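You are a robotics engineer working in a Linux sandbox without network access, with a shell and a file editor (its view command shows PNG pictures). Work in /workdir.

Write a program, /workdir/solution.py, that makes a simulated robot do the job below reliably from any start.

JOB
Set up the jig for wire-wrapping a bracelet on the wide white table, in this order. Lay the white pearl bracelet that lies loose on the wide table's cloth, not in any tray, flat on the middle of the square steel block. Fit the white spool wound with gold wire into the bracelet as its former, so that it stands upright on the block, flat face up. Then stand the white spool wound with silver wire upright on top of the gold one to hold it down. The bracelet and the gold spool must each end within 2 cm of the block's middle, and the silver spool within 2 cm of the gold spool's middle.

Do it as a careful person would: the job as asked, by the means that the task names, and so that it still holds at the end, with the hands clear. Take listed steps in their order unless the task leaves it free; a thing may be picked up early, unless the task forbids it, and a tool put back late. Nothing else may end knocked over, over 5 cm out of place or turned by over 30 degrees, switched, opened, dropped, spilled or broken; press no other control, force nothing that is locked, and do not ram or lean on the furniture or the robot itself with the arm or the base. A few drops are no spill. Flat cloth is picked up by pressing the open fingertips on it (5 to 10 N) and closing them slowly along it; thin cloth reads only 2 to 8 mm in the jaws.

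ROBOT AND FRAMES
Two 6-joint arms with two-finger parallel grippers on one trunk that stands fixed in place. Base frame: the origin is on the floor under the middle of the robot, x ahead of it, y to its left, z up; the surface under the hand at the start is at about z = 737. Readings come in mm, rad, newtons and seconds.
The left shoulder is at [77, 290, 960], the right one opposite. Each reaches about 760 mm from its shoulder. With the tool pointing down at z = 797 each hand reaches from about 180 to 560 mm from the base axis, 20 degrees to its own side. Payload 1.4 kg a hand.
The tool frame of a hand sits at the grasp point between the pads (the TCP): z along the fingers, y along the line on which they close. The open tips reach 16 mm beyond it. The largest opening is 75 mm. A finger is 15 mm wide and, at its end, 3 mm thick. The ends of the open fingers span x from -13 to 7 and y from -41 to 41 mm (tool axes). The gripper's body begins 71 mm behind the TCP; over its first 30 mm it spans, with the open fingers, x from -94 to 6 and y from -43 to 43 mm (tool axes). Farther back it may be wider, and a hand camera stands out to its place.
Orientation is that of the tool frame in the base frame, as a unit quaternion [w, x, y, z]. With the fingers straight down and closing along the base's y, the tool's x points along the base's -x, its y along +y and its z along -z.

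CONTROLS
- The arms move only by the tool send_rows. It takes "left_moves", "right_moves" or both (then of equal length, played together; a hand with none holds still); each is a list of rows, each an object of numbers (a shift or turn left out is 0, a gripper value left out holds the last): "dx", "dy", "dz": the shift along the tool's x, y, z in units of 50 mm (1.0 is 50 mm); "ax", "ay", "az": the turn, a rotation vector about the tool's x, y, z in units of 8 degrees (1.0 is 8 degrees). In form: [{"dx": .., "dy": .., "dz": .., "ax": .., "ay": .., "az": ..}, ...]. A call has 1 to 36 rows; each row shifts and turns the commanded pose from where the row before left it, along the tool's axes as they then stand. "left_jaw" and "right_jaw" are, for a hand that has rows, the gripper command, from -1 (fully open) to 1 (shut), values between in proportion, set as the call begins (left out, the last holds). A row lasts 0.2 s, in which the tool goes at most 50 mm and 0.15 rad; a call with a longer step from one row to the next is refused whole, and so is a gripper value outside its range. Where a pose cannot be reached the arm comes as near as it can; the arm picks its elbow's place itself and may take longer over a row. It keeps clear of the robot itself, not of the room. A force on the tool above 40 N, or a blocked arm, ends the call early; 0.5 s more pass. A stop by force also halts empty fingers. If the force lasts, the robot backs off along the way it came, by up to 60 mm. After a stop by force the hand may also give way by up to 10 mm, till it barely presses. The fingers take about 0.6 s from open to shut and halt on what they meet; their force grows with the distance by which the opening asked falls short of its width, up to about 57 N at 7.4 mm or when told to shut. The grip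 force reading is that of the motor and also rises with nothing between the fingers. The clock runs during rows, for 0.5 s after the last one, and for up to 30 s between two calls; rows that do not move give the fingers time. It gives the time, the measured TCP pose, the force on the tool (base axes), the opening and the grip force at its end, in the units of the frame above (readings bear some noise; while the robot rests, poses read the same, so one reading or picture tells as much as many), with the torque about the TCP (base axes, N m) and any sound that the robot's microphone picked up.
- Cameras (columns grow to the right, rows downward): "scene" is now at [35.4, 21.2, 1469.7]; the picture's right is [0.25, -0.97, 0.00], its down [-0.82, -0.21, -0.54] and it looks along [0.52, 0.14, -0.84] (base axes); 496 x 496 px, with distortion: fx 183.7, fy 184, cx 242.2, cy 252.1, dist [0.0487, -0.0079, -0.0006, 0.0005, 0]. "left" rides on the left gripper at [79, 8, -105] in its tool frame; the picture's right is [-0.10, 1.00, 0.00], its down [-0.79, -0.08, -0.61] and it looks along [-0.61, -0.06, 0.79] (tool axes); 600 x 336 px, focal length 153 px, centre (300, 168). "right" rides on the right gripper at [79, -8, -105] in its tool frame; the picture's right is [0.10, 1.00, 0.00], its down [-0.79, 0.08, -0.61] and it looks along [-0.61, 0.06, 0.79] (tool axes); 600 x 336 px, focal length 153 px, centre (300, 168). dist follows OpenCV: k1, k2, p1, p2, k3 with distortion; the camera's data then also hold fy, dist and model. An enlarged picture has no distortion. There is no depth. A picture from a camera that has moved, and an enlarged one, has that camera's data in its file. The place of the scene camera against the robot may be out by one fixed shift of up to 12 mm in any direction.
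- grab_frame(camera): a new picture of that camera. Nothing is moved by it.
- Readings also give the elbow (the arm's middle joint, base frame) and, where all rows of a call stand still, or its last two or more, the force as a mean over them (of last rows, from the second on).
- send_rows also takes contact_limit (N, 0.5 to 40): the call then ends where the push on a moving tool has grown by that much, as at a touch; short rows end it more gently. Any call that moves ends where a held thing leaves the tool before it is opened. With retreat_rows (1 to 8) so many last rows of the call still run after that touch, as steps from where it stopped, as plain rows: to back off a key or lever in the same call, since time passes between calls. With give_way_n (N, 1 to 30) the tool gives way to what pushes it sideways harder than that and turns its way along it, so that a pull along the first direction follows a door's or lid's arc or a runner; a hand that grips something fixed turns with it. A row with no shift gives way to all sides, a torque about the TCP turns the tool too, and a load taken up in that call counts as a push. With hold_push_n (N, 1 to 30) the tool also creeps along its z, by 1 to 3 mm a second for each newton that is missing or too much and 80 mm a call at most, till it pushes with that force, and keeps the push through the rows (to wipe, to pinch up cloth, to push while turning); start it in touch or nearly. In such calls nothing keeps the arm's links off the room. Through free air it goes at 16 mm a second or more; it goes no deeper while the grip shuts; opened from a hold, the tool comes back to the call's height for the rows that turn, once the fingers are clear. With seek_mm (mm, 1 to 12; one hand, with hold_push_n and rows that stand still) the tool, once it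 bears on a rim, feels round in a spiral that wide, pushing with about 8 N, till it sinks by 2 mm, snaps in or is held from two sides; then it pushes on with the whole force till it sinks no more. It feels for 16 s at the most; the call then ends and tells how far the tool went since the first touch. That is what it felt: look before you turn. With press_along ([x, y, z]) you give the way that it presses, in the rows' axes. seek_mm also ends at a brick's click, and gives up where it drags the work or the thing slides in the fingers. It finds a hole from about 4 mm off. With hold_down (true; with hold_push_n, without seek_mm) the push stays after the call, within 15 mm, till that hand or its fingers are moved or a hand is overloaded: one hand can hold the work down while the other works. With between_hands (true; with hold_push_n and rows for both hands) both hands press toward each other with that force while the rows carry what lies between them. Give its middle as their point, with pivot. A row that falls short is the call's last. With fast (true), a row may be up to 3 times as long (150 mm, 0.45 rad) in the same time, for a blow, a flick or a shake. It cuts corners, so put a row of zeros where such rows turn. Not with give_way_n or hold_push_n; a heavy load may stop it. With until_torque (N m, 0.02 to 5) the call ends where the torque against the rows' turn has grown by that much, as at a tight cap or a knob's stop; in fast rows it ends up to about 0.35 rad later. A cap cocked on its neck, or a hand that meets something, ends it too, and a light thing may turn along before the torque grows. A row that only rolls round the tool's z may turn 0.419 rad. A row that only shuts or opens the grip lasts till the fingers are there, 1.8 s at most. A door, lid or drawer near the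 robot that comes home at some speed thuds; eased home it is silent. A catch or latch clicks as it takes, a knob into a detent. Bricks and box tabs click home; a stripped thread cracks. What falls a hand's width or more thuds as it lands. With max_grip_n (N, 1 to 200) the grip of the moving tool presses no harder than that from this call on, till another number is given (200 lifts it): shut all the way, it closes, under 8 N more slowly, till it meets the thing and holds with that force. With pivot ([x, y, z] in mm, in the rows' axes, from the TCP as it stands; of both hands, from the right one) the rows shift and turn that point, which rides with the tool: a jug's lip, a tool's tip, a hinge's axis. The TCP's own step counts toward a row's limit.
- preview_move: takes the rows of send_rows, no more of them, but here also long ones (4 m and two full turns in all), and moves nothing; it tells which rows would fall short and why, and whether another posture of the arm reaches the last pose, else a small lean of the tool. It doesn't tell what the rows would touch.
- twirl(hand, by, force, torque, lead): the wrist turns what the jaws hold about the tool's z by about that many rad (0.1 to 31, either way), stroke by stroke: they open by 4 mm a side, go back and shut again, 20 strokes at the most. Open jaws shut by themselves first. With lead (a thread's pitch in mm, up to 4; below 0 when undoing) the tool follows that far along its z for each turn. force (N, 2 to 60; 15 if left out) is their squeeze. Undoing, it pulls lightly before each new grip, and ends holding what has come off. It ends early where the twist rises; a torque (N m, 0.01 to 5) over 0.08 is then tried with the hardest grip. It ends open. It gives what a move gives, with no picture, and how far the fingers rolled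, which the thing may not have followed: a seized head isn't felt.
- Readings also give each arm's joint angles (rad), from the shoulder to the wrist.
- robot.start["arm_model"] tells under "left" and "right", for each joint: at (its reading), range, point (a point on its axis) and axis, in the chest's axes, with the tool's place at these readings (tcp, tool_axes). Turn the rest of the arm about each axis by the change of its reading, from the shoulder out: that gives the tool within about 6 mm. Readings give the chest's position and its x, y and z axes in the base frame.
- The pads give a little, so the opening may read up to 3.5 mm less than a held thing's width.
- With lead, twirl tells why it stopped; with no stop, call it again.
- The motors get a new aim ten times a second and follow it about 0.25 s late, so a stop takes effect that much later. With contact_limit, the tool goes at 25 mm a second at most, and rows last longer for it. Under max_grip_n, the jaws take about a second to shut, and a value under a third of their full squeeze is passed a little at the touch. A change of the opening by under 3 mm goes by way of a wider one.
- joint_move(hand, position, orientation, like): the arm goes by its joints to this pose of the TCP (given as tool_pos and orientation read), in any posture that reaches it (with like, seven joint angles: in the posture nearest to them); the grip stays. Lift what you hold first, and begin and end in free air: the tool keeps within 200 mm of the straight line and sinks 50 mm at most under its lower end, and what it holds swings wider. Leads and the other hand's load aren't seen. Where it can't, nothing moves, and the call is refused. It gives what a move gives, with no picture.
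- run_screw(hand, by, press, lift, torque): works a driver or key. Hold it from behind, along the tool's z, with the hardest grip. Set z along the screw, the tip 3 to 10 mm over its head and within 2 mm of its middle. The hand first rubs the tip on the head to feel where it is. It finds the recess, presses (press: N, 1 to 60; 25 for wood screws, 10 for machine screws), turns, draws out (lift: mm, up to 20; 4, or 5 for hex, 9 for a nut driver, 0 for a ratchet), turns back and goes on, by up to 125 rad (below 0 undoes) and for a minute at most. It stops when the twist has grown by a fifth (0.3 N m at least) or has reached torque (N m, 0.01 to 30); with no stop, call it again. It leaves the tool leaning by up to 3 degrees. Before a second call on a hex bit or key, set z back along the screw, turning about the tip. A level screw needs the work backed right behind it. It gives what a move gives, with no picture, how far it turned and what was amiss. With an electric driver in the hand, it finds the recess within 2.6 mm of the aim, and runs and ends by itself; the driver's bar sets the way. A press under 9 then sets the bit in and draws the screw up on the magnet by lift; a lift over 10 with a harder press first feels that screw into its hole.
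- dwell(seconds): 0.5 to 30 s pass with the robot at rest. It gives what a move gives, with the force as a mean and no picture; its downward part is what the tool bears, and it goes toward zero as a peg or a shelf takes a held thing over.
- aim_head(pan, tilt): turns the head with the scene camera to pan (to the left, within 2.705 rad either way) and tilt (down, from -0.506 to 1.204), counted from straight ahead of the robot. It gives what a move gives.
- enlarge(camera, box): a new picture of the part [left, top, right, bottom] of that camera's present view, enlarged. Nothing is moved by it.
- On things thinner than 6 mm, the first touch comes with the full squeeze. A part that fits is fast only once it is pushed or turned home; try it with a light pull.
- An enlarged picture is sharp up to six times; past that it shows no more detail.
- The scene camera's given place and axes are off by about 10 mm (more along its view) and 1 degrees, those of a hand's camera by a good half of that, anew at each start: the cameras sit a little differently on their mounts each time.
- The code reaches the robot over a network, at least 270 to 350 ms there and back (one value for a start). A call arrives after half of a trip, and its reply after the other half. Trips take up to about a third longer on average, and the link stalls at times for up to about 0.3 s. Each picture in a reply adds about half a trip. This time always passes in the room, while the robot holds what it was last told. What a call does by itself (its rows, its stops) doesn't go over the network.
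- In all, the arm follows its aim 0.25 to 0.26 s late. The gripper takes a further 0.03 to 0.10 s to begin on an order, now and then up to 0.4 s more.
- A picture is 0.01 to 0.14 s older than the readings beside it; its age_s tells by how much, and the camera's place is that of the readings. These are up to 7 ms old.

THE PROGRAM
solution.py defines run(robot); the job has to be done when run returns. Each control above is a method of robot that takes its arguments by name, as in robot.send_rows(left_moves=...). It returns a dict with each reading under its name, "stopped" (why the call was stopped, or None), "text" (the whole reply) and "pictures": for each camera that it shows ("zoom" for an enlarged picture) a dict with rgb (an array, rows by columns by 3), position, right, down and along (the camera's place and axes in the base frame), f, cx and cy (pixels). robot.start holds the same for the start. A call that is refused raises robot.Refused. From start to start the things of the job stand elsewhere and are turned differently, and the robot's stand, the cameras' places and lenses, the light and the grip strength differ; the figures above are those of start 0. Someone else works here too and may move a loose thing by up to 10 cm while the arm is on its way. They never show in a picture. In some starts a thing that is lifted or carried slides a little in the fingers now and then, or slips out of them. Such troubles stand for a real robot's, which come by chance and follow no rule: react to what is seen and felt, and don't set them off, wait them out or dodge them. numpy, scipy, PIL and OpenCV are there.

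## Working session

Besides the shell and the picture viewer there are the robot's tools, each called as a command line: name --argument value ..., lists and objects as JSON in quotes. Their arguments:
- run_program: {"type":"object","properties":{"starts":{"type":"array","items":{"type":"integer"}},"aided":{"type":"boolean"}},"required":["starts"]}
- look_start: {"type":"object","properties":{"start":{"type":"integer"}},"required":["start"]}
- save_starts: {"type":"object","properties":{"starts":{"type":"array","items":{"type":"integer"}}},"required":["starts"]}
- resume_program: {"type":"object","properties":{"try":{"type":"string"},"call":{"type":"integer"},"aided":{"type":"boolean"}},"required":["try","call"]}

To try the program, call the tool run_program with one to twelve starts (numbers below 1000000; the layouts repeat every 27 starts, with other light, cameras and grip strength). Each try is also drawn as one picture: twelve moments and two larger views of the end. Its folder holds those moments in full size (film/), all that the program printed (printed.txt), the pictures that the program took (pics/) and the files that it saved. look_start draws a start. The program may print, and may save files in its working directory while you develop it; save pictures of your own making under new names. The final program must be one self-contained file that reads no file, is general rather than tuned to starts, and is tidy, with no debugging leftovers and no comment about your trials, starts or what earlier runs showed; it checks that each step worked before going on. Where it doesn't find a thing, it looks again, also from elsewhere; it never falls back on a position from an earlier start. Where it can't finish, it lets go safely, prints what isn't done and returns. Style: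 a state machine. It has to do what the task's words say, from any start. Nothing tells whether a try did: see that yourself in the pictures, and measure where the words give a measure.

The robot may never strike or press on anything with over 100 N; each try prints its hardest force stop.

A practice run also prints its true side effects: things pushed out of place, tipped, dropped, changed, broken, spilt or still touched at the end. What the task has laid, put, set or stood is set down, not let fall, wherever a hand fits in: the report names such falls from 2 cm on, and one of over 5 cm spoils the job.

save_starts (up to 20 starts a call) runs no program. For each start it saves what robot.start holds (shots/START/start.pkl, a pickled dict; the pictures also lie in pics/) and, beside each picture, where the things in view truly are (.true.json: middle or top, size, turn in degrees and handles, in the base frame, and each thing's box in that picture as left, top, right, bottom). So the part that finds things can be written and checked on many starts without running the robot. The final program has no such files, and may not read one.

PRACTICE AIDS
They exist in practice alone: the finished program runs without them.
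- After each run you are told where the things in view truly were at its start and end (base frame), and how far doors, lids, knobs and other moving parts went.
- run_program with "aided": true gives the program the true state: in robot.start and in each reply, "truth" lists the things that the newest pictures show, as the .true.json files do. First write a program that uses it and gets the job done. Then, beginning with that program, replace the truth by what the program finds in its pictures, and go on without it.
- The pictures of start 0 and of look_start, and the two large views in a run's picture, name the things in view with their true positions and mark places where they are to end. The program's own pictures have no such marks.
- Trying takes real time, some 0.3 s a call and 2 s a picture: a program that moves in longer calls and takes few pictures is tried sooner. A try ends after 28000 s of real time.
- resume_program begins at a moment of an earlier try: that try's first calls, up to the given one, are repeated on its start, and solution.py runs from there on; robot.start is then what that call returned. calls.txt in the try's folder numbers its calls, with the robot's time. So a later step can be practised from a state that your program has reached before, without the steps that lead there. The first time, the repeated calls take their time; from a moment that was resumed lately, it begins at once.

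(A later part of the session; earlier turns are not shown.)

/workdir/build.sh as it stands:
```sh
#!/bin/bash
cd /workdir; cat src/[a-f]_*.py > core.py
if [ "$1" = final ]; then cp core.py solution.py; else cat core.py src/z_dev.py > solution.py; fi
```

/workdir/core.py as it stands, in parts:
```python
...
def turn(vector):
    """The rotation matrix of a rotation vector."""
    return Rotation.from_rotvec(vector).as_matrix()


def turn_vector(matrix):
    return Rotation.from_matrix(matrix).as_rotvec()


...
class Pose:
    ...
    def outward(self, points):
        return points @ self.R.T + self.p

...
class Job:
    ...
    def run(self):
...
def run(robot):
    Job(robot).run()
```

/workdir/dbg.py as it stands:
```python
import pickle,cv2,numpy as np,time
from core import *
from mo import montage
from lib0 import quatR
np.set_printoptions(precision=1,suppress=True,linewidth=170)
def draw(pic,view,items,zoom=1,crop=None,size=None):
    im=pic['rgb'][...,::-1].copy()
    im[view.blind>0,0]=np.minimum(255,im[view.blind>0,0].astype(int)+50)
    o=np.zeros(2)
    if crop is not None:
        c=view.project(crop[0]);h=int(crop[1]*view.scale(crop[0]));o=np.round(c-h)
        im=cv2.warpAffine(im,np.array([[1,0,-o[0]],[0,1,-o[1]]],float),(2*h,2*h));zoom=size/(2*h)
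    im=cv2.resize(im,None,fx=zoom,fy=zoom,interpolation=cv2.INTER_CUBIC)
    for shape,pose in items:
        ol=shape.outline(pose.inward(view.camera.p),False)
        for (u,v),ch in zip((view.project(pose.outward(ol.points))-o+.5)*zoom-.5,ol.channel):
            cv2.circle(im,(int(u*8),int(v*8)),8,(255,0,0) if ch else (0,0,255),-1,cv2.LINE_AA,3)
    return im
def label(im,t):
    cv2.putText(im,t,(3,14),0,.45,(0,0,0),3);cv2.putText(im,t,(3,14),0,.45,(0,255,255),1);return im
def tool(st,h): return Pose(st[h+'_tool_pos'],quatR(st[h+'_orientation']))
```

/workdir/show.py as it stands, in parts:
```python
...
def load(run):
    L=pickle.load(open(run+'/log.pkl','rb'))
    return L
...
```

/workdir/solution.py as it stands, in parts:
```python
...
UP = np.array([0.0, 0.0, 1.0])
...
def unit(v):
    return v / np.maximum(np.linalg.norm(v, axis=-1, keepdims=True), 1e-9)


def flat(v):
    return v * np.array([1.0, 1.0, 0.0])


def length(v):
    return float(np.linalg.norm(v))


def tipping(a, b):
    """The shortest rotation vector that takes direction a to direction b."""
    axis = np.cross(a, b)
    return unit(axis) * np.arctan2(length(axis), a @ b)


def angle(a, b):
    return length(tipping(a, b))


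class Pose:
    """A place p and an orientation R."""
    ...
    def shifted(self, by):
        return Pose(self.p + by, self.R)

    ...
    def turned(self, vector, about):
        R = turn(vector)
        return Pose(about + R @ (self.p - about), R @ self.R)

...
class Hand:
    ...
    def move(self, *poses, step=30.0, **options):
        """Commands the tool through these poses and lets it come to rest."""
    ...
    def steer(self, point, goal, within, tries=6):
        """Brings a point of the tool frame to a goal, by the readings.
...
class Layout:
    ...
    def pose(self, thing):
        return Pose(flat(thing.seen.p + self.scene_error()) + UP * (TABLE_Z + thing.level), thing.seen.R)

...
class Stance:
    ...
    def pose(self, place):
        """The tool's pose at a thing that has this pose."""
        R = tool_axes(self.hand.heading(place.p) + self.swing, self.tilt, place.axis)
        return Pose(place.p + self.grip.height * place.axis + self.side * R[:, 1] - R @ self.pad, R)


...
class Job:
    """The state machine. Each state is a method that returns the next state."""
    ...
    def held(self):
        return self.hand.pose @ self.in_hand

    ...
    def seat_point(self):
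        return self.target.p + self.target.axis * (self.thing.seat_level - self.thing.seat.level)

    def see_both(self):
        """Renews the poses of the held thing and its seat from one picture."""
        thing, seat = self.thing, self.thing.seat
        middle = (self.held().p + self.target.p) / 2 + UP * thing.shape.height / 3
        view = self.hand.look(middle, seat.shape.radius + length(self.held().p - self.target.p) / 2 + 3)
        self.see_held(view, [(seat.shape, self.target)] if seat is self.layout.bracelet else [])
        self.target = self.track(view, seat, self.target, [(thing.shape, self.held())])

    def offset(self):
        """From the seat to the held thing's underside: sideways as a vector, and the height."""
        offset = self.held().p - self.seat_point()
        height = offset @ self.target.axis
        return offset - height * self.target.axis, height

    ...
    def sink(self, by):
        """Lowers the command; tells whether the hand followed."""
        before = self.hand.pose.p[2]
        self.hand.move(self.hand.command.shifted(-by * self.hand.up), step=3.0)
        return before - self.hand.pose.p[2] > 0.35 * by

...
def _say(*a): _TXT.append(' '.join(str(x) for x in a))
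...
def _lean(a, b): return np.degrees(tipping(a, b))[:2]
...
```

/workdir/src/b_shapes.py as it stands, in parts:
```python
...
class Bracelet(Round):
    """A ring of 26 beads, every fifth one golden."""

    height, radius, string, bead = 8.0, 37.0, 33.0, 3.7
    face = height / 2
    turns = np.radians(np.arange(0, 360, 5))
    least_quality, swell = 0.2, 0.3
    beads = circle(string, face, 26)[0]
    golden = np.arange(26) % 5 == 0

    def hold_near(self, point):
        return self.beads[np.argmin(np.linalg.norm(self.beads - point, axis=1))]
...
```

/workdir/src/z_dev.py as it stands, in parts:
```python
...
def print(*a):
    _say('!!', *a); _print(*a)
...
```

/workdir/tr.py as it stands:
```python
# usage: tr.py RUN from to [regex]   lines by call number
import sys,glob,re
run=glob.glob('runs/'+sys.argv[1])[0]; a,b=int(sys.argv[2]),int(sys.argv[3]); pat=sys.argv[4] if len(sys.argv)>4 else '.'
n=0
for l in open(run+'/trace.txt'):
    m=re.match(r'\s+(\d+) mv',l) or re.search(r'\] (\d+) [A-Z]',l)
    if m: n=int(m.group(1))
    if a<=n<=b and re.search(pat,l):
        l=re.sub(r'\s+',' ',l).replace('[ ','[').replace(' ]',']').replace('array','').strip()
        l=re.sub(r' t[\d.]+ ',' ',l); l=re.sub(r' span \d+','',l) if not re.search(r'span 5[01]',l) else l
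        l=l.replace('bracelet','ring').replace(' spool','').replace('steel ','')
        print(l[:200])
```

View /workdir/v/m.png

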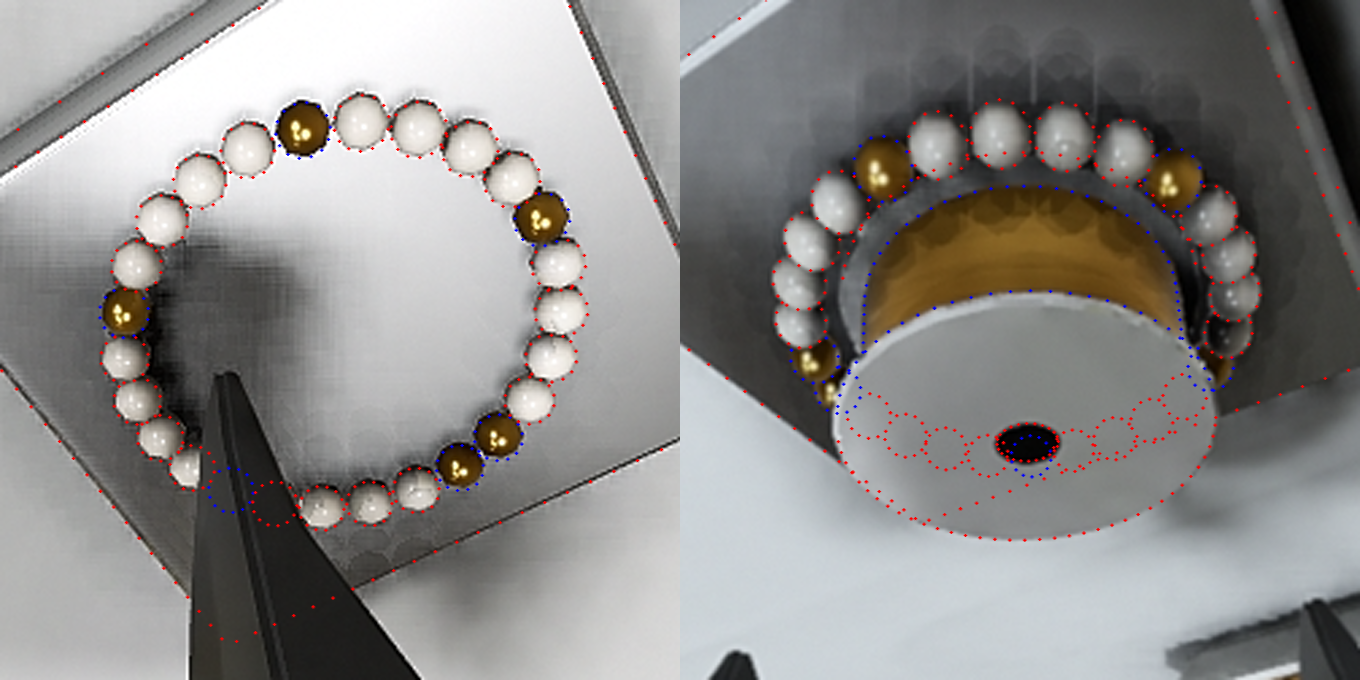

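```bash
cd /workdir && sed -i 's/37.0, 33.0, 3.7/37.0, 33.4, 3.7/' src/b_shapes.py && ./build.sh && cat >> solution.py <<'EOF'

_al = Job.align
def _probe(self):
    if self.thing is not self.layout.gold: return _al(self)
    _al(self)
    hand = self.hand; rng = np.random.default_rng(1)
    def rel():
        a, h = self.offset(); ray = unit(flat(self.target.p - (hand.pose @ hand.mount).p))
        return np.array([a @ ray, a @ np.cross(UP, ray), h])
    for i in range(16):
        want = np.r_[rng.uniform(-2.2, 2.2, 2) * (i > 1), 0]
        for h in (13, 11.5, 10.5):
            self.see_both()
            hand.steer(self.in_hand.p, self.seat_point() + want + h * self.target.axis, 0.5, tries=3)
        self.see_both(); a = rel(); r0 = self.target.p
        seq = []; stalls = 0
        for _ in range(7):
            stalls += not self.sink(3.0)
            self.see_both(); seq.append(rel())
            if stalls > 1: break
        _say('PROBE', a, '->', seq[0], seq[-1], 'ring moved', (self.target.p - r0)[:2], 'lean', _lean(self.target.axis, self.held().axis))
        for _ in range(4):
            if self.offset()[1] < 11: hand.move(hand.command.shifted(UP * (15 - self.offset()[1])), step=5.0)
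    return None
Job.align = _probe
EOF
```

```text
(no output)
```

run_program --starts '[0,3,7]'

```text
start 0: the program ran to its end; ended at 484 s after 416 calls; force stops 0; side effects: wire spool is still touched; picture: runs/009_start0/film.png
truly, at the start (base frame, mm): pearl bracelet middle [538.0, -46.0, 749.0], turned 20.0 degrees; steel bench block middle [409.0, -75.0, 755.0], turned 164.0 degrees; wire spool middle [604.0, 93.0, 758.0], turned -98.0 degrees; wire spool middle [364.0, 41.0, 758.0], turned 161.0 degrees; silicone mat middle [510.0, 311.0, 746.0], turned 7.0 degrees; lemon napkin middle [510.0, 311.0, 745.0], its own corners [[384.0, 164.0, 745.0], [629.0, 158.0, 745.0], [636.0, 458.0, 745.0], [391.0, 464.0, 745.0]], 100% lying open; silicone mat middle [500.0, -410.0, 746.0], turned -1.0 degrees; gingham napkin middle [500.0, -410.0, 745.0], its own corners [[374.0, -557.0, 745.0], [619.0, -563.0, 745.0], [626.0, -263.0, 745.0], [381.0, -257.0, 745.0]], 100% lying open
truly, at the end (base frame, mm): pearl bracelet middle [409.0, -72.0, 769.0], turned 5.0 degrees; steel bench block middle [409.0, -75.0, 755.0], turned 164.0 degrees; wire spool middle [411.0, -77.0, 789.0], turned -122.0 degrees; wire spool middle [364.0, 41.0, 758.0], turned 161.0 degrees; silicone mat middle [500.0, -410.0, 746.0], turned -1.0 degrees; gingham napkin middle [500.0, -410.0, 745.0], its own corners [[374.0, -557.0, 745.0], [619.0, -563.0, 745.0], [626.0, -263.0, 745.0], [381.0, -257.0, 745.0]], 100% lying open; stirring stick middle [697.0, 113.0, 746.0], turned 25.0 degrees; stirring stick middle [712.0, 120.0, 746.0], turned 25.0 degrees; resin bottle cap middle [507.0, -685.0, 806.0], turned -17.0 degrees; silicone mat middle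 [510.0, 311.0, 746.0], turned 7.0 degrees; lemon napkin middle [510.0, 311.0, 745.0], its own corners [[384.0, 164.0, 745.0], [629.0, 158.0, 745.0], [636.0, 458.0, 745.0], [391.0, 464.0, 745.0]], 100% lying open; small resin bottle middle [507.0, -685.0, 770.0], turned -17.0 degrees; stirring stick middle [681.0, -501.0, 746.0], turned 13.0 degrees
truly, parts that move: ultraviolet torch button slides from 0 (shut) to 2 (open) mm: -0 at the start, -0 to -0 on the way, -0 at the end; jet lighter trigger slides from 0 (shut) to 2 (open) mm: -0 at the start, -0 to -0 on the way, -0 at the end

start 3: the program ran to its end; ended at 512 s after 421 calls; force stops 0; side effects: wire spool is still touched; picture: runs/009_start3/film.png
truly, at the start (base frame, mm): pearl bracelet middle [452.0, -118.0, 749.0], turned -126.0 degrees; steel bench block middle [586.0, 6.0, 755.0], turned 176.0 degrees; wire spool middle [461.0, 125.0, 758.0], turned 70.0 degrees; wire spool middle [411.0, 6.0, 758.0], turned -142.0 degrees; silicone mat middle [450.0, -360.0, 746.0], turned -1.0 degrees; gingham napkin middle [450.0, -360.0, 745.0], its own corners [[324.0, -507.0, 745.0], [569.0, -513.0, 745.0], [576.0, -213.0, 745.0], [331.0, -207.0, 745.0]], 100% lying open; silicone mat middle [460.0, 361.0, 746.0], turned 7.0 degrees; lemon napkin middle [460.0, 361.0, 745.0], its own corners [[334.0, 214.0, 745.0], [579.0, 208.0, 745.0], [586.0, 508.0, 745.0], [341.0, 514.0, 745.0]], 100% lying open; stirring stick middle [647.0, 163.0, 746.0], turned 25.0 degrees; stirring stick middle [662.0, 170.0, 746.0], turned 25.0 degrees
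truly, at the end (base frame, mm): pearl bracelet middle [544.0, 25.0, 769.0], turned -122.0 degrees; steel bench block middle [586.0, 6.0, 755.0], turned 176.0 degrees; wire spool middle [542.0, 26.0, 790.0], turned 75.0 degrees; wire spool middle [411.0, 6.0, 758.0], turned -142.0 degrees; stirring stick middle [647.0, 163.0, 746.0], turned 25.0 degrees; stirring stick middle [662.0, 170.0, 746.0], turned 25.0 degrees; bangle middle [811.0, 1.0, 762.0], turned 37.0 degrees; bangle middle [811.0, 1.0, 754.0], turned 56.0 degrees; silicone mat middle [450.0, -360.0, 746.0], turned -1.0 degrees; gingham napkin middle [450.0, -360.0, 745.0], its own corners [[324.0, -507.0, 745.0], [569.0, -513.0, 745.0], [576.0, -213.0, 745.0], [331.0, -207.0, 745.0]], 100% lying open; ribbed vase middle [839.0, 139.0, 807.0], turned 0.0 degrees; resin bottle cap middle [457.0, -635.0, 806.0], turned -17.0 degrees; long china tray middle [839.0, 159.0, 756.0], turned 0.0 degrees; bead bracelet middle [869.0, 54.0, 754.0], turned 30.0 degrees; boxwood posy middle [834.0, 154.0, 880.0], turned 0.0 degrees; silicone mat middle [460.0, 361.0, 746.0], turned 7.0 degrees
truly, parts that move: ultraviolet torch button slides from 0 (shut) to 2 (open) mm: -0 at the start, -0 to -0 on the way, -0 at the end; jet lighter trigger slides from 0 (shut) to 2 (open) mm: -0 at the start, -0 to -0 on the way, -0 at the end

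start 7: the program ran to its end; ended at 529 s after 468 calls; force stops 0; side effects: wire spool is still touched; picture: runs/009_start7/film.png
truly, at the start (base frame, mm): pearl bracelet middle [462.0, -152.0, 749.0], turned 150.0 degrees; steel bench block middle [611.0, -68.0, 755.0], turned -24.0 degrees; wire spool middle [560.0, 170.0, 758.0], turned -69.0 degrees; wire spool middle [427.0, 121.0, 758.0], turned 39.0 degrees; silicone mat middle [500.0, -360.0, 746.0], turned -1.0 degrees; gingham napkin middle [500.0, -360.0, 745.0], its own corners [[374.0, -507.0, 745.0], [619.0, -513.0, 745.0], [626.0, -213.0, 745.0], [381.0, -207.0, 745.0]], 100% lying open; resin bottle cap middle [507.0, -635.0, 806.0], turned -17.0 degrees; small resin bottle middle [507.0, -635.0, 770.0], turned -17.0 degrees; silicone mat middle [510.0, 361.0, 746.0], turned 7.0 degrees; lemon napkin middle [510.0, 361.0, 745.0], its own corners [[384.0, 214.0, 745.0], [629.0, 208.0, 745.0], [636.0, 508.0, 745.0], [391.0, 514.0, 745.0]], 100% lying open; necklace cord middle [461.0, -706.0, 746.0]; ultraviolet torch button middle [564.0, -687.0, 838.0], slid to -0.0 (shut 0.0, open 2.0); ultraviolet torch middle [564.0, -687.0, 790.0], turned 48.0 degrees
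truly, at the end (base frame, mm): pearl bracelet middle [597.0, -74.0, 769.0], turned 144.0 degrees; steel bench block middle [611.0, -68.0, 755.0], turned -24.0 degrees; wire spool middle [598.0, -75.0, 791.0], turned -111.0 degrees; wire spool middle [427.0, 121.0, 758.0], turned 39.0 degrees; stirring stick middle [697.0, 163.0, 746.0], turned 25.0 degrees; stirring stick middle [712.0, 170.0, 746.0], turned 25.0 degrees; bangle middle [861.0, 1.0, 762.0], turned 37.0 degrees; bangle middle [861.0, 1.0, 754.0], turned 56.0 degrees; silicone mat middle [500.0, -360.0, 746.0], turned -1.0 degrees; gingham napkin middle [500.0, -360.0, 745.0], its own corners [[374.0, -507.0, 745.0], [619.0, -513.0, 745.0], [626.0, -213.0, 745.0], [381.0, -207.0, 745.0]], 100% lying open; jet lighter trigger middle [813.0, -287.0, 856.0], slid to -0.0 (shut 0.0, open 2.0); jet lighter middle [828.0, -286.0, 799.0], turned 93.0 degrees; silicone mat middle [510.0, 361.0, 746.0], turned 7.0 degrees; lemon napkin middle [510.0, 361.0, 745.0], its own corners [[384.0, 214.0, 745.0], [629.0, 208.0, 745.0], [636.0, 508.0, 745.0], [391.0, 514.0, 745.0]], 100% lying open; bead bracelet middle [919.0, 54.0, 754.0], turned 30.0 degrees; ribbed vase middle [889.0, 139.0, 807.0], turned 0.0 degrees
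truly, parts that move: ultraviolet torch button slides from 0 (shut) to 2 (open) mm: -0 at the start, -0 to -0 on the way, -0 at the end; jet lighter trigger slides from 0 (shut) to 2 (open) mm: -0 at the start, -0 to -0 on the way, -0 at the end
```

```bash
cd /workdir && for s in 0 3 7; do echo start $s; python3 tr.py "009_start$s" 0 999 'PROBE|choose' | sed 's/spot.*//; s/ring moved//; s/PROBE//'; done
```

```text
start 0
choose ring right tilt -4 swing -90 -33.0 
choose gold left tilt 26 swing 0 0.0 
 [0. 0.1 8.7] -> [0.1 0. 8.6] [0.1 0. 8.6]  [0.2 0.1] lean [0.8 1.2]
 [-0.3 0.4 9.7] -> [0.3 0.3 8.9] [3.5 0.8 8.5]  [0.2 0.1] lean [0.8 1.1]
 [0.1 -1.1 10.6] -> [-0.3 -1.1 8.8] [2.5 -1.2 8.7]  [1.1 -0.3] lean [0.9 1.2]
 [1.9 1.6 8.7] -> [3.1 1.9 8.6] [5.2 2. 8.4]  [-0. 0.2] lean [0.5 1.1]
 [1.9 -2.4 9.7] -> [2.8 -2.3 9.4] [6.5 -1.8 8.5]  [0.4 0.2] lean [0.5 1.]
 [0.6 1.6 10.9] -> [0.8 1.8 9.4] [4.9 2.3 8.5]  [0.2 0.2] lean [0.9 1.2]
 [0.6 -0.7 13.] -> [1.9 -0.5 13.5] [3.6 -0.3 12.3]  [0.1 -0.] lean [1.5 1.9]
 [0.8 -0.8 12.2] -> [1.7 -0.8 12.1] [5.8 -0.2 8.4]  [0.2 0.4] lean [0.4 0.8]
 [1.5 -1.2 12.8] -> [4.4 -1. 12.8] [7.1 -1.5 8.4]  [0.1 0.2] lean [0.6 1.1]
 [0.2 -2.4 9.2] -> [0.3 -2.4 9.] [0.3 -2.5 8.8]  [1.8 -1.5] lean [1.2 1.6]
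 [2. 1.5 8.8] -> [3.5 1.5 8.7] [5.2 1.7 8.4]  [-0.1 0.] lean [0.7 1.2]
 [-0.5 1.1 11.2] -> [-0.5 1.1 9.5] [3.3 1.7 8.5]  [0.3 0.4] lean [0.9 0.9]
 [-0. 2.4 10.4] -> [2.5 2.6 9.1] [6.4 3.8 8.2]  [-0.1 0.3] lean [0.8 1.]
 [1.8 -1.4 9.] -> [3.6 -1.1 9.4] [6. -0.9 8.6]  [-0. 0.] lean [0.7 1.2]
 [-2.5 0.9 11.4] -> [-0.2 1.4 12.] [1.8 1.6 11.6]  [-0.2 0.2] lean [1.4 1.7]
 [1.3 -0.8 11.] -> [1.7 -0.9 11.] [3.9 -1.2 11.3]  [-0.2 0.1] lean [1.2 1.5]
start 3
choose ring left tilt 30 swing -25 -33.0 
choose gold left tilt 32 swing 0 0.0 
 [0.2 -0.3 8.1] -> [0.2 -0.3 7.8] [0.2 -0.2 7.9]  [0.7 -0.3] lean [-1.3 -2.6]
 [0.4 -0.8 12.6] -> [1.8 -0.6 13.] [3.8 -0.9 8.4]  [0.3 0.] lean [-1. -1.4]
 [-0.6 -0.1 7.5] -> [-0.4 -0.2 7.2] [-0.3 -0.3 7.3]  [1.7 0.3] lean [-1.6 -2.5]
 [1.4 0.6 9.5] -> [1.6 0.9 8.5] [5.2 1.6 8.6]  [1.4 -0.5] lean [-1.4 -2.4]
 [1.9 -3.3 9.4] -> [1.9 -3.3 9.5] [3.4 -2.9 8.4]  [0.2 -0.8] lean [-1.4 -1.7]
 [0.4 0.5 8.] -> [0.5 0.6 8.] [0.9 1.4 8.6]  [-0.3 -0.7] lean [-1.2 -2.5]
 [-0.7 -0.7 11.2] -> [-0.2 -0.7 11.4] [2.1 -0. 9.9]  [-0.1 -0.] lean [-1.2 -2.5]
 [-0.3 -0.5 11.] -> [-1. -0.4 8.3] [0.1 -0.4 8.8]  [0.6 -0.7] lean [-0.8 -2.1]
 [-0.9 -2.4 9.9] -> [1.1 -2.1 12.3] [3. -1.6 11.]  [-0.7 -0.7] lean [-1.3 -2.6]
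 [-0.2 0.3 7.6] -> [-0.4 0.4 6.9] [-0.1 0.3 6.8]  [1.8 1.9] lean [-1.4 -2.6]
 [1.6 -0.3 11.] -> [1.8 -0.5 11.1] [4.3 0.2 11.9]  [-0.2 0.] lean [-1. -2.2]
 [-1.1 3. 10.4] -> [0.1 3. 10.9] [1.1 3.2 9.8]  [1.5 1.1] lean [-0.9 -2.]
 [1.4 0.4 10.6] -> [3.1 1.2 11.1] [5.6 1.5 8.6]  [-0.6 -0.8] lean [-1.5 -2.5]
 [4.3 -1.1 12.6] -> [4.7 -1.6 12.5] [6.7 -1.6 8.8]  [0.1 0.3] lean [-1.4 -2.4]
 [-1.8 2.3 10.1] -> [-1.9 2.4 10.2] [-1.8 2.5 10.3]  [0.5 -1.] lean [-1.7 -2.1]
 [1.4 -1.8 8.4] -> [1.4 -1.8 8.4] [2.1 -1.8 8.4]  [-0. -0.4] lean [-1.5 -1.6]
start 7
choose ring right tilt 34 swing -25 -33.0 
choose gold left tilt 12 swing 0 0.0 
choose gold right tilt 32 swing 0 0.0 
 [1.1 0. 8.3] -> [2. 0. 8.2] [2.9 0.1 8.1]  [-0.1 0.1] lean [-0.1 -0.4]
 [-0.1 1.4 9.9] -> [-0.2 1.4 9.5] [2.1 1.1 8.2]  [-0.2 0.1] lean [-0.1 0.1]
 [-1.3 -0.2 9.7] -> [-1. -0.2 10.] [0.2 -0.4 10.1]  [-0.3 0.7] lean [-0.1 0.7]
 [2. -0.8 7.8] -> [2.2 -0.8 7.8] [2.4 -0.8 7.6]  [1.6 0.5] lean [0.5 -1.4]
 [-0.5 -2.9 11.3] -> [-0.1 -2.7 11.6] [1.8 -2.8 11.8]  [-0.2 -0.] lean [-0.2 0.8]
 [0.4 0.2 8.2] -> [1. 0.2 8.1] [2. 0.2 8.1]  [0.1 0.1] lean [-0. -0.6]
 [-0.4 2.1 8.7] -> [-0.1 2. 9.] [2.3 1.9 9.2]  [-0.1 0.] lean [-0.3 -0.8]
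 [-1.2 0.2 7.3] -> [-0.7 0.2 7.4] [-0.1 -0.2 7.7]  [0.8 0.5] lean [0.1 -0.3]
 [-1.9 -0.1 8.5] -> [-1.6 -0.1 8.6] [0. -0.2 5.7]  [1.6 0.5] lean [0.2 -0.7]
 [-1.2 0.1 11.] -> [-0.9 0.2 10.] [0.8 0.1 8.7]  [-0.3 0.3] lean [-0.2 0.]
 [0.6 -0.4 12.] -> [1.1 -0.5 10.7] [4.6 -0.9 8.]  [0. 0.1] lean [0.4 -0.7]
 [0.8 3. 8.5] -> [2.1 3. 8.9] [3.4 3. 9.2]  [-0. 0.3] lean [0. -0.5]
 [3.5 -0.4 12.1] -> [2.3 -0.4 9.1] [6.1 -0.7 8.1]  [-0. -0.1] lean [0.2 -0.9]
 [-1.3 -0.3 7.2] -> [-0.5 -0.2 6.5] [0.1 -0.3 0.9]  [2.6 0.9] lean [0. -0.8]
 [-0.8 2.9 10.] -> [0.6 3. 10.5] [1.7 3. 10.3]  [0. 0.2] lean [-0.7 0.6]
 [-1.7 -1.8 9.6] -> [-1.4 -1.8 9.7] [0.7 -2.2 10.6]  [-0.3 0.2] lean [-0.4 0.5]
```

```bash
cd /workdir && sed -i 's/37.0, 33.4, 3.7/37.0, 33.2, 3.7/' src/b_shapes.py && ./build.sh && cat >> solution.py <<'EOF'

def _probe(self):
    if self.thing is not self.layout.gold: return _al(self)
    hand = self.hand; rng = np.random.default_rng(1)
    self.see_both(); home = self.target.p
    def rel():
        a, h = self.offset(); ray = unit(flat(self.target.p - (hand.pose @ hand.mount).p))
        return np.array([a @ ray, a @ np.cross(UP, ray), h])
    for i in range(8):
        away = unit(flat(-hand.pose.R[:, 0]))
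        bias = (away * rng.uniform(-1.5, 1.5) + np.cross(UP, away) * rng.uniform(-1, 1)) * (i > 1)
        seq = []; r0 = self.target.p
        for ahead, h in ((5, 18), (5, 13), (4.5, 8.5), (-2, 7), (-2.5, 3)):
            axis = unit(self.target.axis - 0.12 * away)
            lean = tipping(self.held().axis, axis)
            if length(lean) > 0.025 and h > 12:
                hand.move(hand.command.turned(lean, self.held().p))
            hand.steer(self.in_hand.p, self.seat_point() + bias + ahead * away + h * self.target.axis, 0.7 if h < 12 else 1.5, tries=4)
            self.see_both(); seq.append(rel())
        _say('PROBE', bias[:2], *seq[1:], 'ring', (self.target.p - r0)[:2], 'lean', round(np.degrees(angle(self.target.axis, self.held().axis)), 1))
        if seq[-1][2] < 5:
            hand.steer(self.in_hand.p, home + UP * 4.5, 1.5, tries=3)
            self.target = Pose(flat(self.held().p) + UP * self.target.p[2], self.target.R)
        for _ in range(4):
            if self.offset()[1] < 16: hand.move(hand.command.shifted(UP * (22 - self.offset()[1])), step=5.0)
        self.see_both()
    return None
_al = Job.align
Job.align = _probe
EOF
```

```text
(no output)
```

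run_program --starts '[0,3]'

```text
start 0: the program ran to its end; ended at 347 s after 271 calls; force stops 0; side effects: wire spool is still touched; picture: runs/010_start0/film.png
truly, at the start (base frame, mm): pearl bracelet middle [538.0, -46.0, 749.0], turned 20.0 degrees; steel bench block middle [409.0, -75.0, 755.0], turned 164.0 degrees; wire spool middle [604.0, 93.0, 758.0], turned -98.0 degrees; wire spool middle [364.0, 41.0, 758.0], turned 161.0 degrees; silicone mat middle [510.0, 311.0, 746.0], turned 7.0 degrees; lemon napkin middle [510.0, 311.0, 745.0], its own corners [[384.0, 164.0, 745.0], [629.0, 158.0, 745.0], [636.0, 458.0, 745.0], [391.0, 464.0, 745.0]], 100% lying open; silicone mat middle [500.0, -410.0, 746.0], turned -1.0 degrees; gingham napkin middle [500.0, -410.0, 745.0], its own corners [[374.0, -557.0, 745.0], [619.0, -563.0, 745.0], [626.0, -263.0, 745.0], [381.0, -257.0, 745.0]], 100% lying open
truly, at the end (base frame, mm): pearl bracelet middle [403.0, -71.0, 769.0], turned 14.0 degrees; steel bench block middle [409.0, -75.0, 755.0], turned 164.0 degrees; wire spool middle [403.0, -70.0, 801.0], turned -121.0 degrees; wire spool middle [364.0, 41.0, 758.0], turned 161.0 degrees; silicone mat middle [500.0, -410.0, 746.0], turned -1.0 degrees; gingham napkin middle [500.0, -410.0, 745.0], its own corners [[374.0, -557.0, 745.0], [619.0, -563.0, 745.0], [626.0, -263.0, 745.0], [381.0, -257.0, 745.0]], 100% lying open; stirring stick middle [697.0, 113.0, 746.0], turned 25.0 degrees; stirring stick middle [712.0, 120.0, 746.0], turned 25.0 degrees; resin bottle cap middle [507.0, -685.0, 806.0], turned -17.0 degrees; silicone mat middle [510.0, 311.0, 746.0], turned 7.0 degrees; lemon napkin middle [510.0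, 311.0, 745.0], its own corners [[384.0, 164.0, 745.0], [629.0, 158.0, 745.0], [636.0, 458.0, 745.0], [391.0, 464.0, 745.0]], 100% lying open; small resin bottle middle [507.0, -685.0, 770.0], turned -17.0 degrees; stirring stick middle [681.0, -501.0, 746.0], turned 13.0 degrees
truly, parts that move: ultraviolet torch button slides from 0 (shut) to 2 (open) mm: -0 at the start, -0 to -0 on the way, -0 at the end; jet lighter trigger slides from 0 (shut) to 2 (open) mm: -0 at the start, -0 to -0 on the way, -0 at the end

start 3: the program ran to its end; ended at 189 s after 144 calls; force stops 0; side effects: wire spool is still touched; wire spool does not stay where it was left; picture: runs/010_start3/film.png
truly, at the start (base frame, mm): pearl bracelet middle [452.0, -118.0, 749.0], turned -126.0 degrees; steel bench block middle [586.0, 6.0, 755.0], turned 176.0 degrees; wire spool middle [461.0, 125.0, 758.0], turned 70.0 degrees; wire spool middle [411.0, 6.0, 758.0], turned -142.0 degrees; silicone mat middle [450.0, -360.0, 746.0], turned -1.0 degrees; gingham napkin middle [450.0, -360.0, 745.0], its own corners [[324.0, -507.0, 745.0], [569.0, -513.0, 745.0], [576.0, -213.0, 745.0], [331.0, -207.0, 745.0]], 100% lying open; silicone mat middle [460.0, 361.0, 746.0], turned 7.0 degrees; lemon napkin middle [460.0, 361.0, 745.0], its own corners [[334.0, 214.0, 745.0], [579.0, 208.0, 745.0], [586.0, 508.0, 745.0], [341.0, 514.0, 745.0]], 100% lying open; stirring stick middle [647.0, 163.0, 746.0], turned 25.0 degrees; stirring stick middle [662.0, 170.0, 746.0], turned 25.0 degrees
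truly, at the end (base frame, mm): pearl bracelet middle [536.0, 36.0, 764.0], turned -124.0 degrees; steel bench block middle [586.0, 6.0, 755.0], turned 176.0 degrees; wire spool middle [527.0, 40.0, 799.0], turned 63.0 degrees; wire spool middle [411.0, 6.0, 758.0], turned -142.0 degrees; stirring stick middle [647.0, 163.0, 746.0], turned 25.0 degrees; stirring stick middle [662.0, 170.0, 746.0], turned 25.0 degrees; silicone mat middle [450.0, -360.0, 746.0], turned -1.0 degrees; gingham napkin middle [450.0, -360.0, 745.0], its own corners [[324.0, -507.0, 745.0], [569.0, -513.0, 745.0], [576.0, -213.0, 745.0], [331.0, -207.0, 745.0]], 100% lying open; bangle middle [811.0, 1.0, 762.0], turned 37.0 degrees; bangle middle [811.0, 1.0, 754.0], turned 56.0 degrees; resin bottle cap middle [457.0, -635.0, 806.0], turned -17.0 degrees; ribbed vase middle [839.0, 139.0, 807.0], turned 0.0 degrees; silicone mat middle [460.0, 361.0, 746.0], turned 7.0 degrees; lemon napkin middle [460.0, 361.0, 745.0], its own corners [[334.0, 214.0, 745.0], [579.0, 208.0, 745.0], [586.0, 508.0, 745.0], [341.0, 514.0, 745.0]], 100% lying open; long china tray middle [839.0, 159.0, 756.0], turned 0.0 degrees; small resin bottle middle [457.0, -635.0, 770.0], turned -17.0 degrees
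truly, parts that move: ultraviolet torch button slides from 0 (shut) to 2 (open) mm: -0 at the start, -0 to -0 on the way, -0 at the end; jet lighter trigger slides from 0 (shut) to 2 (open) mm: -0 at the start, -0 to -0 on the way, -0 at the end
_probe: the bracelet is no longer where it was seen
```

```bash
cd /workdir; ls runs | tail -4; for s in 0 3; do echo start $s; python3 tr.py "010_start$s" 0 999 'PROBE|choose|!!' | sed 's/spot.*//; s/PROBE//'; done
```

```text
009_start3
009_start7
010_start0
010_start3
start 0
choose ring right tilt -4 swing -90 -33.0 
choose gold left tilt 26 swing 0 0.0 
 [0. 0.] [4.5 0.6 13.5] [6.7 0.5 8.9] [9.2 1.2 15.6] [0.7 0.5 4.6] ring [-5.4 8.] lean 8.9
 [-0. 0.] [6.1 -0.9 14.3] [7. -0.2 9.2] [5.6 2.9 0.8] [-1.6 7.7 5.] ring [-18.6 7.6] lean 9.9
 [-0.5 0.3] [4.4 -0. 13.1] [3.2 -0.1 7.] [1.5 -0.1 3.9] [1.8 -0.1 3.5] ring [-4.5 4.] lean 9.4
 [0.5 -0.8] [5.4 0.2 13.7] [5.9 0.3 10.1] [0.1 0.4 4.8] [0.1 0.5 4.9] ring [0.1 -0.1] lean 9.5
 [-0.6 -0.8] [7.2 -2.5 9.8] [-0.3 0.4 5.6] [0.1 -0.3 3.5] [0.2 -0.1 3.7] ring [-9. 11.5] lean 6.9
 [0.6 -0.5] [6. 1.6 15.2] [4.2 1.3 6.1] [0. 0.5 5.] [0.2 0.5 5.] ring [-2.8 -0.7] lean 9.9
 [0.1 0.8] [4.6 0. 12.7] [3.8 0.2 9.2] [0.6 0.5 4.3] [1.7 -0.1 4.4] ring [-1.1 3.8] lean 9.3
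 [-0.5 0.4] [4.5 0.9 12.8] [3.7 0.8 7.5] [1.9 -0. 3.7] [1.7 -0. 4.] ring [-7.2 4.6] lean 8.3
start 3
choose ring left tilt 30 swing -25 -33.0 
choose gold left tilt 32 swing 0 0.0 
 [0. 0.] [5.1 1.3 11.9] [4.4 1.1 9.8] [1.2 -0.2 6.5] [3.2 -0.2 6.] ring [-5. 2.5] lean 9.4
 [-0. 0.] [5.6 0.2 12.5] [7. -0.4 9.4] [3.1 -0. 5.8] [3.2 -0.1 5.7] ring [-8. 5.7] lean 10.9
 [-0.6 0.2] [4.1 0.9 14.] [3.7 0.8 7.8] [0.6 0.4 6.2] [2.8 -0.3 5.8] ring [-5.7 -0.5] lean 11.3
!! _probe: the ring is no longer where it was seen
```

```bash
cd /workdir && grep -n PROBE runs/010_start0/trace.txt | head -2 | cut -c1-20; python3 tr.py "010_start0" 76 128 'mv|OFFSET|PROBE' | sed 's/ w 5.*//; s/mv l //' | cut -c1-110
```

```text
127:PROBE [0. 0.] [ 
165:PROBE [-0.  0.] 
76 p [400.3 -66.6 804.8] d [-4.7 4.7 -2.] lag [-1.5 4.2 -8.8] F [5.1, -4.4, -1.7]
77 p [408.5 -73.9 815.6] d [8.2 -7.3 10.8] lag [-2. 2.1 -2.3] F [-2.2, 3.4, 0.8]
78 p [409.4 -73.9 815.4] d [0.9 0. -0.2] lag [-1.3 -0.3 4.2] F [-0.2, -0.7, 1.5]
79 p [407.5 -71.1 808.1] d [-1.9 2.8 -7.3] lag [-2.3 0.1 3.4] F [-0.4, 0.2, 1.1]
OFFSET [0.7 -4.3] 19.4
81 p [410. -70. 802.2] d [2.6 1.6 -6.1] lag [-2.5 0.4 3.9] F [-0.2, -0.1, 0.9]
OFFSET [3.1 -3.2] 13.5
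83 p [410.2 -70.2 797.8] d [0.1 0. -4.7] lag [-2.1 0.2 4.4] F [1.1, -0.1, 0.8]
OFFSET [4.4 -5.1] 8.9
85 p [406.3 -65.5 790.8] d [-3.9 5.1 -7.3] lag [-0.2 -1.7 -0.8] F [1.5, -2.4, -1.0]
86 p [403.2 -62.2 791.] d [-3.1 3.3 0.2] lag [-1.5 -0.1 -6.2] F [2.9, -3.3, -2.4]
87 p [400.6 -59. 791.4] d [-2.6 3.2 0.4] lag [-5.6 5. -11.2] F [-0.2, -0.5, -2.7]
88 p [406.5 -66. 801.9] d [5.9 -7. 10.5] lag [-4.1 3.4 -5.9] F [-1.0, 1.5, -2.0]
OFFSET [6.4 -6.8] 15.6
90 p [399. -58.4 790.7] d [-7.7 8.1 -11.3] lag [-3.1 2.3 -4.7] F [3.8, -3.5, -1.5]
91 p [399.1 -58.4 790.4] d [0.1 0. -0.3] lag [-2.3 1.8 -4.] F [1.7, -1.6, -0.4]
92 p [398.9 -58.7 790.6] d [-0.2 -0.3 0.2] lag [-1.7 1. -3.1] F [3.3, -4.9, -0.8]
93 p [398.8 -58.6 790.6] d [-0.1 0.1 0.] lag [-1. 0.2 -2.1] F [4.0, -2.4, -1.2]
OFFSET [0.8 -0.3] 4.6
PROBE [0. 0.] [4.5 0.6 13.5] [6.7 0.5 8.9] [9.2 1.2 15.6] [0.7 0.5 4.6] ring [-5.4 8.] lean 8.9
95 p [402.8 -64.7 795.6] d [4. -5.8 4.7] lag [-1.6 1.8 2.9] F [-1.7, 2.3, 1.0]
96 p [403.3 -65.4 792.3] d [0.5 -0.7 -3.3] lag [-1.5 2.7 2.8] F [-3.2, 4.0, 1.5]
97 p [400.6 -63. 792.6] d [-2.7 2.4 0.3] lag [-4.2 5.1 -12.8] F [0.5, 0.3, -2.9]
98 p [400. -61.6 808.8] d [-0.6 1.4 16.2] lag [-4.8 6.5 -12.5] F [-0.2, 0.3, -2.4]
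OFFSET [0.3 1.4] 22.3
100 p [406.3 -69.5 817.2] d [6.2 -7.5 7.9] lag [-1.6 3.6 0.2] F [-2.8, 3.1, -1.5]
101 p [404.1 -67.7 808.5] d [-2.2 1.8 -8.7] lag [-0.3 2.4 3.9] F [1.2, 0.7, 1.1]
102 p [402.9 -67. 805.2] d [-1.2 0.7 -3.3] lag [-0.2 1.9 4.4] F [0.8, 0.1, 1.2]
OFFSET [5.2 -7.8] 19.7
104 p [401.1 -65.1 800.6] d [-2.1 2.3 -5.1] lag [-2.3 4.4 -0.5] F [-2.5, 3.7, -0.3]
OFFSET [3. -5.4] 14.3
106 p [402.8 -66.5 800.] d [1.8 -1. -0.8] lag [-0.5 0.9 4.6] F [-0.4, -0.2, 0.8]
107 p [401.5 -64.2 795.] d [-1.3 2.3 -5.] lag [0.1 -0.2 4.6] F [1.0, -0.7, 1.1]
108 p [402.1 -64.9 795.4] d [0.6 -0.7 0.4] lag [1.3 -2. 5.] F [2.4, -2.0, 1.0]
109 p [402.1 -65. 795.3] d [0. -0.1 -0.1] lag [2.6 -4. 5.3] F [2.0, -2.7, 1.6]
OFFSET [4. -5.7] 9.2
111 p [401.7 -63.7 794.6] d [-0.5 1.5 -0.8] lag [7.7 -9.9 6.7] F [3.4, -3.5, -0.3]
112 p [393.2 -54.4 789.6] d [-8.5 9.3 -5.] lag [4.6 -6.8 3.3] F [2.3, -3.8, 0.5]
113 p [392.9 -54. 789.4] d [-0.3 0.4 -0.2] lag [1. -3. 3.1] F [-1.1, 1.1, -0.8]
114 p [392.9 -54.1 789.2] d [0. -0.1 -0.2] lag [-2.7 0.7 2.9] F [-3.6, 3.1, 0.5]
OFFSET [5.6 -2.9] 0.8
116 p [392.1 -54.2 789.3] d [-1.2 0. -0.1] lag [3.7 -4.2 3.] F [3.5, -4.1, -0.2]
117 p [387.7 -50.2 789.4] d [-4.4 4. 0.1] lag [5.6 -5.2 3.1] F [2.6, -2.7, 0.2]
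118 p [385.7 -48.4 789.4] d [-2. 1.8 0.] lag [5.5 -4.5 3.1] F [3.7, -2.9, 0.6]
OFFSET [5.6 5.5] 5.0
PROBE [-0. 0.] [6.1 -0.9 14.3] [7. -0.2 9.2] [5.6 2.9 0.8] [-1.6 7.7 5.] ring [-18.6 7.6] lean 9.9
120 p [378.3 -40.3 794.9] d [-7.5 8.3 5.2] lag [-1.9 3.6 -8.4] F [1.5, -1.8, -2.5]
121 p [376.2 -37.8 805.2] d [-2.1 2.5 10.3] lag [-4. 6.1 -10.9] F [0.1, 1.1, -2.7]
OFFSET [-0.6 0.9] 12.0
123 p [376.2 -37.1 808.2] d [-0.1 1.2 2.6] lag [-2. 4.2 -7.7] F [2.8, -3.4, -1.7]
124 p [376.1 -38.8 809.1] d [-0.1 -1.7 0.9] lag [-4.1 6.2 -6.8] F [-1.0, 1.6, -1.8]
125 p [379.9 -42.7 813.5] d [3.8 -3.9 4.4] lag [-2.4 4.2 -2.4] F [-2.2, 2.2, 0.0]
126 p [380.1 -42.3 813.] d [0.2 0.4 -0.5] lag [-0.3 2.4 -0.1] F [1.1, -1.1, 1.3]
127 p [376.5 -38.8 808.3] d [-3.6 3.5 -4.7] lag [-1.8 4. -2.5] F [1.2, -0.7, -0.2]
OFFSET [1.6 -1.9] 16.9
```

```bash
cd /workdir && cat > kin2.py <<'EOF'
from show import *
def start_of(run):
    k=int(run.split('start')[-1]); return pickle.load(open(f'shots/{k%27}/start.pkl','rb'))
class Arm:
    def __init__(s,st,side):
        m=st['arm_model'][side]; k=[0,1,3,4,5,6]; c=np.array(st['chest position'])
        s.at=np.array(m['at'])[k]; s.pt=np.array(m['point'])[k]+c; s.ax=unit(np.array(m['axis'])[k]); s.k=k
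        s.tool=Pose(np.array(m['tcp'])+c,Rotation.from_matrix(np.array(m['tool_axes']).T).as_matrix())
    def fk(s,q):
        T=Pose(np.zeros(3)); cols=[]
        for a,p,d in zip(s.ax,s.pt,q-s.at):
            cols.append((T.R@a,T.outward(p))); T=T@Pose(np.zeros(3)).turned(a*d,p)
        P=T@s.tool
        return P,np.array([np.r_[np.cross(a,P.p-p),a] for a,p in cols]).T
    def ik(s,P,q):
        for _ in range(6):
            Q,J=s.fk(q); q=q+np.linalg.solve(J,np.r_[P.p-Q.p,turn_vector(P.R@Q.R.T)])
        return q
def series(run,side):
    L=load('runs/'+run); st=start_of(run); A=Arm(st,side); cmd=tool(st,side); out=[]
    for e in L:
        if e['call']=='send_rows' and side+'_moves' in e['args']:
            for r in e['args'][side+'_moves']:
                cmd=cmd@Pose(50*np.array([r.get(k,0) for k in('dx','dy','dz')]),turn(np.radians(8*np.array([r.get(k,0) for k in('ax','ay','az')]))))
            P=tool(e['r'],side); qr=np.array(e['r'][side+'_joint angles'])[A.k]
            if e['r']['stopped']: cmd=P
            out.append(dict(n=e['n'],P=P,cmd=cmd,qr=qr,q=A.ik(P,qr),qc=A.ik(cmd,qr),fk=A.fk(qr)[0],r=e['r']))
    return A,out
if __name__=='__main__':
    A,S=series('010_start0','left')
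    print({k:v for k,v in S[20]['r'].items() if k.startswith('left')})
    np.set_printoptions(precision=1,suppress=True,linewidth=170)
    print('fk-p',np.array([s['fk'].p-s['P'].p for s in S])[::15].T)
    print('q-qr',1000*np.array([s['q']-s['qr'] for s in S]).std(0))
    for a,b in zip(S,S[1:]):
        if 76<=b['n']<=118: print(b['n'],'dq',1000*(b['q']-a['q']),'lag',1000*(b['qc']-b['q']))
EOF
python3 kin2.py
```

```text
{'left_tool_pos': [409.4, -73.9, 815.4], 'left_orientation': [0.276, 0.379, 0.873, -0.13], 'left_force': [-0.2, -0.7, 1.5], 'left_torque': [0.02, 0.08, 0.01], 'left_grip_width': 54.1, 'left_gripper_force': 16.5, 'left_joint angles': [0.812, 0.696, 0.0, 1.641, 0.185, 1.546, 0.0], 'left_elbow': [189.1, 160.7, 1162.8], "left joints allow a turn about the tool's z of": [2.094, -2.094]}
fk-p [[-0.3  0.2 -0.5 -0.5  0.1 -0.2  0.1 -0.4  0.5 -0.5 -0.6 -0.5]
 [ 0.2 -0.1  0.1  0.1  0.3  0.9  0.1  0.   0.1  0.   0.3  0. ]
 [-0.5  0.8 -0.3 -0.4  0.1 -0.8  0.2 -0.5  0.2 -0.2 -0.3 -0.2]]
q-qr [0.7 0.8 1.6 1.8 1.2 1. ]
76 dq [   3.4 -116.8  272.1 -304.9    9.7    4. ] lag [  4.3 -18.9   5.5 -14.2   3.2   2.5]
77 dq [ -2.9   3.  -45.3  20.6  -3.2  -0.3] lag [  1.1   2.2 -11.7   3.5   2.9  -2.2]
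78 dq [-0.5  1.6 -1.2 -1.9  2.  -1.9] lag [ -2.4   8.    7.1 -19.4  -1.4  -3.5]
79 dq [ -1.2   3.6  26.9 -30.   -0.4  -0.2] lag [ -3.6   9.8   0.7 -15.3  -2.4  -5.2]
81 dq [ -5.   15.4  -0.6 -14.   -1.2  -4.7] lag [ -3.9  11.9  -0.4 -17.   -4.4  -4.9]
83 dq [ -0.1   7.7   9.1 -21.6  -0.6  -0.7] lag [ -3.6  14.3  -4.7 -10.4  -3.7  -4. ]
85 dq [ -3.4  -4.1  41.6 -37.9  -8.   -0.9] lag [-1.  -5.3  5.9 -0.9  3.8 -3.9]
86 dq [  0.1 -10.2  13.1   6.4   0.3  -1.3] lag [ -0.8 -14.9   2.1   3.1   3.7  -2.4]
87 dq [-0.3 -4.8 -2.4 26.2  1.1 -0.4] lag [ -0.  -14.5 -13.6  -0.5   2.9  -1.6]
88 dq [  1.5   0.7 -46.   33.6   1.1   1.6] lag [ -0.1  -3.7 -12.7  -0.5   2.6  -2.1]
90 dq [ -0.3  -7.4  65.4 -53.9  -1.4   0.9] lag [  0.3  -8.4   2.7 -15.4   4.1  -2.8]
91 dq [ 0.1 -0.2  2.9 -5.   0.6 -0.9] lag [  0.6  -8.5   5.4 -15.6   3.8  -1.7]
92 dq [ 0.7 -2.1  5.1 -7.2  0.1  0.7] lag [  0.5  -7.7   6.3 -13.1   4.   -1.9]
93 dq [-0.1 -2.6  7.1 -9.4 -0.6 -0.7] lag [ 0.4 -6.5  6.3 -9.5  4.4 -1.4]
95 dq [  2.8   6.6 -31.6  15.4   0.6   1.1] lag [  2.2  13.6 -10.8  -2.8   6.6   1.3]
96 dq [ 0.7 11.4 -6.5 -1.6  1.1 -0.8] lag [  3.3  14.  -10.4  -7.1   6.5   3.5]
97 dq [ 0.6 -1.5 -9.7 33.3  0.6  2.5] lag [  2.8 -18.8 -14.7   7.9   5.9   1. ]
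98 dq [ -1.1 -36.  -14.5  55.6  -0.6  -2.1] lag [  3.9 -14.6 -18.    2.    6.5   3.1]
100 dq [  1.8   2.7 -31.6   3.2   0.6   2.5] lag [  4.8   9.8 -14.4  -0.4   7.6   2.7]
101 dq [  0.8   8.1  26.1 -34.2   0.5   0.6] lag [  5.2  11.7  -0.3 -16.4   7.8   3. ]
102 dq [  1.2   1.6  13.5 -16.9   1.4   0.7] lag [  4.3  12.3  -0.1 -15.5   6.5   2.6]
104 dq [  3.7  21.8 -36.9  55.8  10.1  -3.5] lag [  5.3  10.  -16.8  -1.6   8.6   4. ]
106 dq [ -0.1   3.6   0.2 -12.6   2.    2.4] lag [  2.1  12.9  -2.1 -10.3   4.8  -1.1]
107 dq [ -1.5   0.1  25.5 -29.8  -1.1  -1.2] lag [ 1.6 11.6 -1.6 -5.2  4.7 -1.6]
108 dq [-0.  -0.2  0.6 -5.  -1.  -2.4] lag [ 0.9  7.8  5.1 -3.6  5.4  0.2]
109 dq [ 0.1 -2.   6.6 -9.6  0.1  1.2] lag [ 0.1  3.6 12.1 -1.4  4.9 -1.6]
111 dq [  0.  -16.2  48.2 -62.2   3.6  -0.4] lag [-2.3 -3.  16.  31.7 -0.  -3.1]
112 dq [ -1.2 -20.2  53.9 -18.6  -2.5  -0.8] lag [-1.8 -3.8  8.5 24.8  2.1 -3. ]
113 dq [-0.   1.1 -3.6  7.6 -0.1 -1.1] lag [ -2.    9.1 -13.7  29.    2.   -2. ]
114 dq [  0.3   9.5 -26.5  37.1   0.4  -0.2] lag [ -2.4  15.7 -16.8   5.4   1.6  -1.8]
116 dq [  1.5  -8.7  23.3 -30.5   0.9   1.6] lag [ 0.7 -1.   6.5 14.6  3.2  0.3]
117 dq [  1.2 -20.5  40.1 -25.9   0.4  -1.6] lag [ 2.1 -4.   9.4 21.1  4.3  4.2]
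118 dq [ 0.2 -7.2 12.1 -3.2 -0.6  0.4] lag [ 3.5 -3.3  8.9 19.   5.8  5.1]
```

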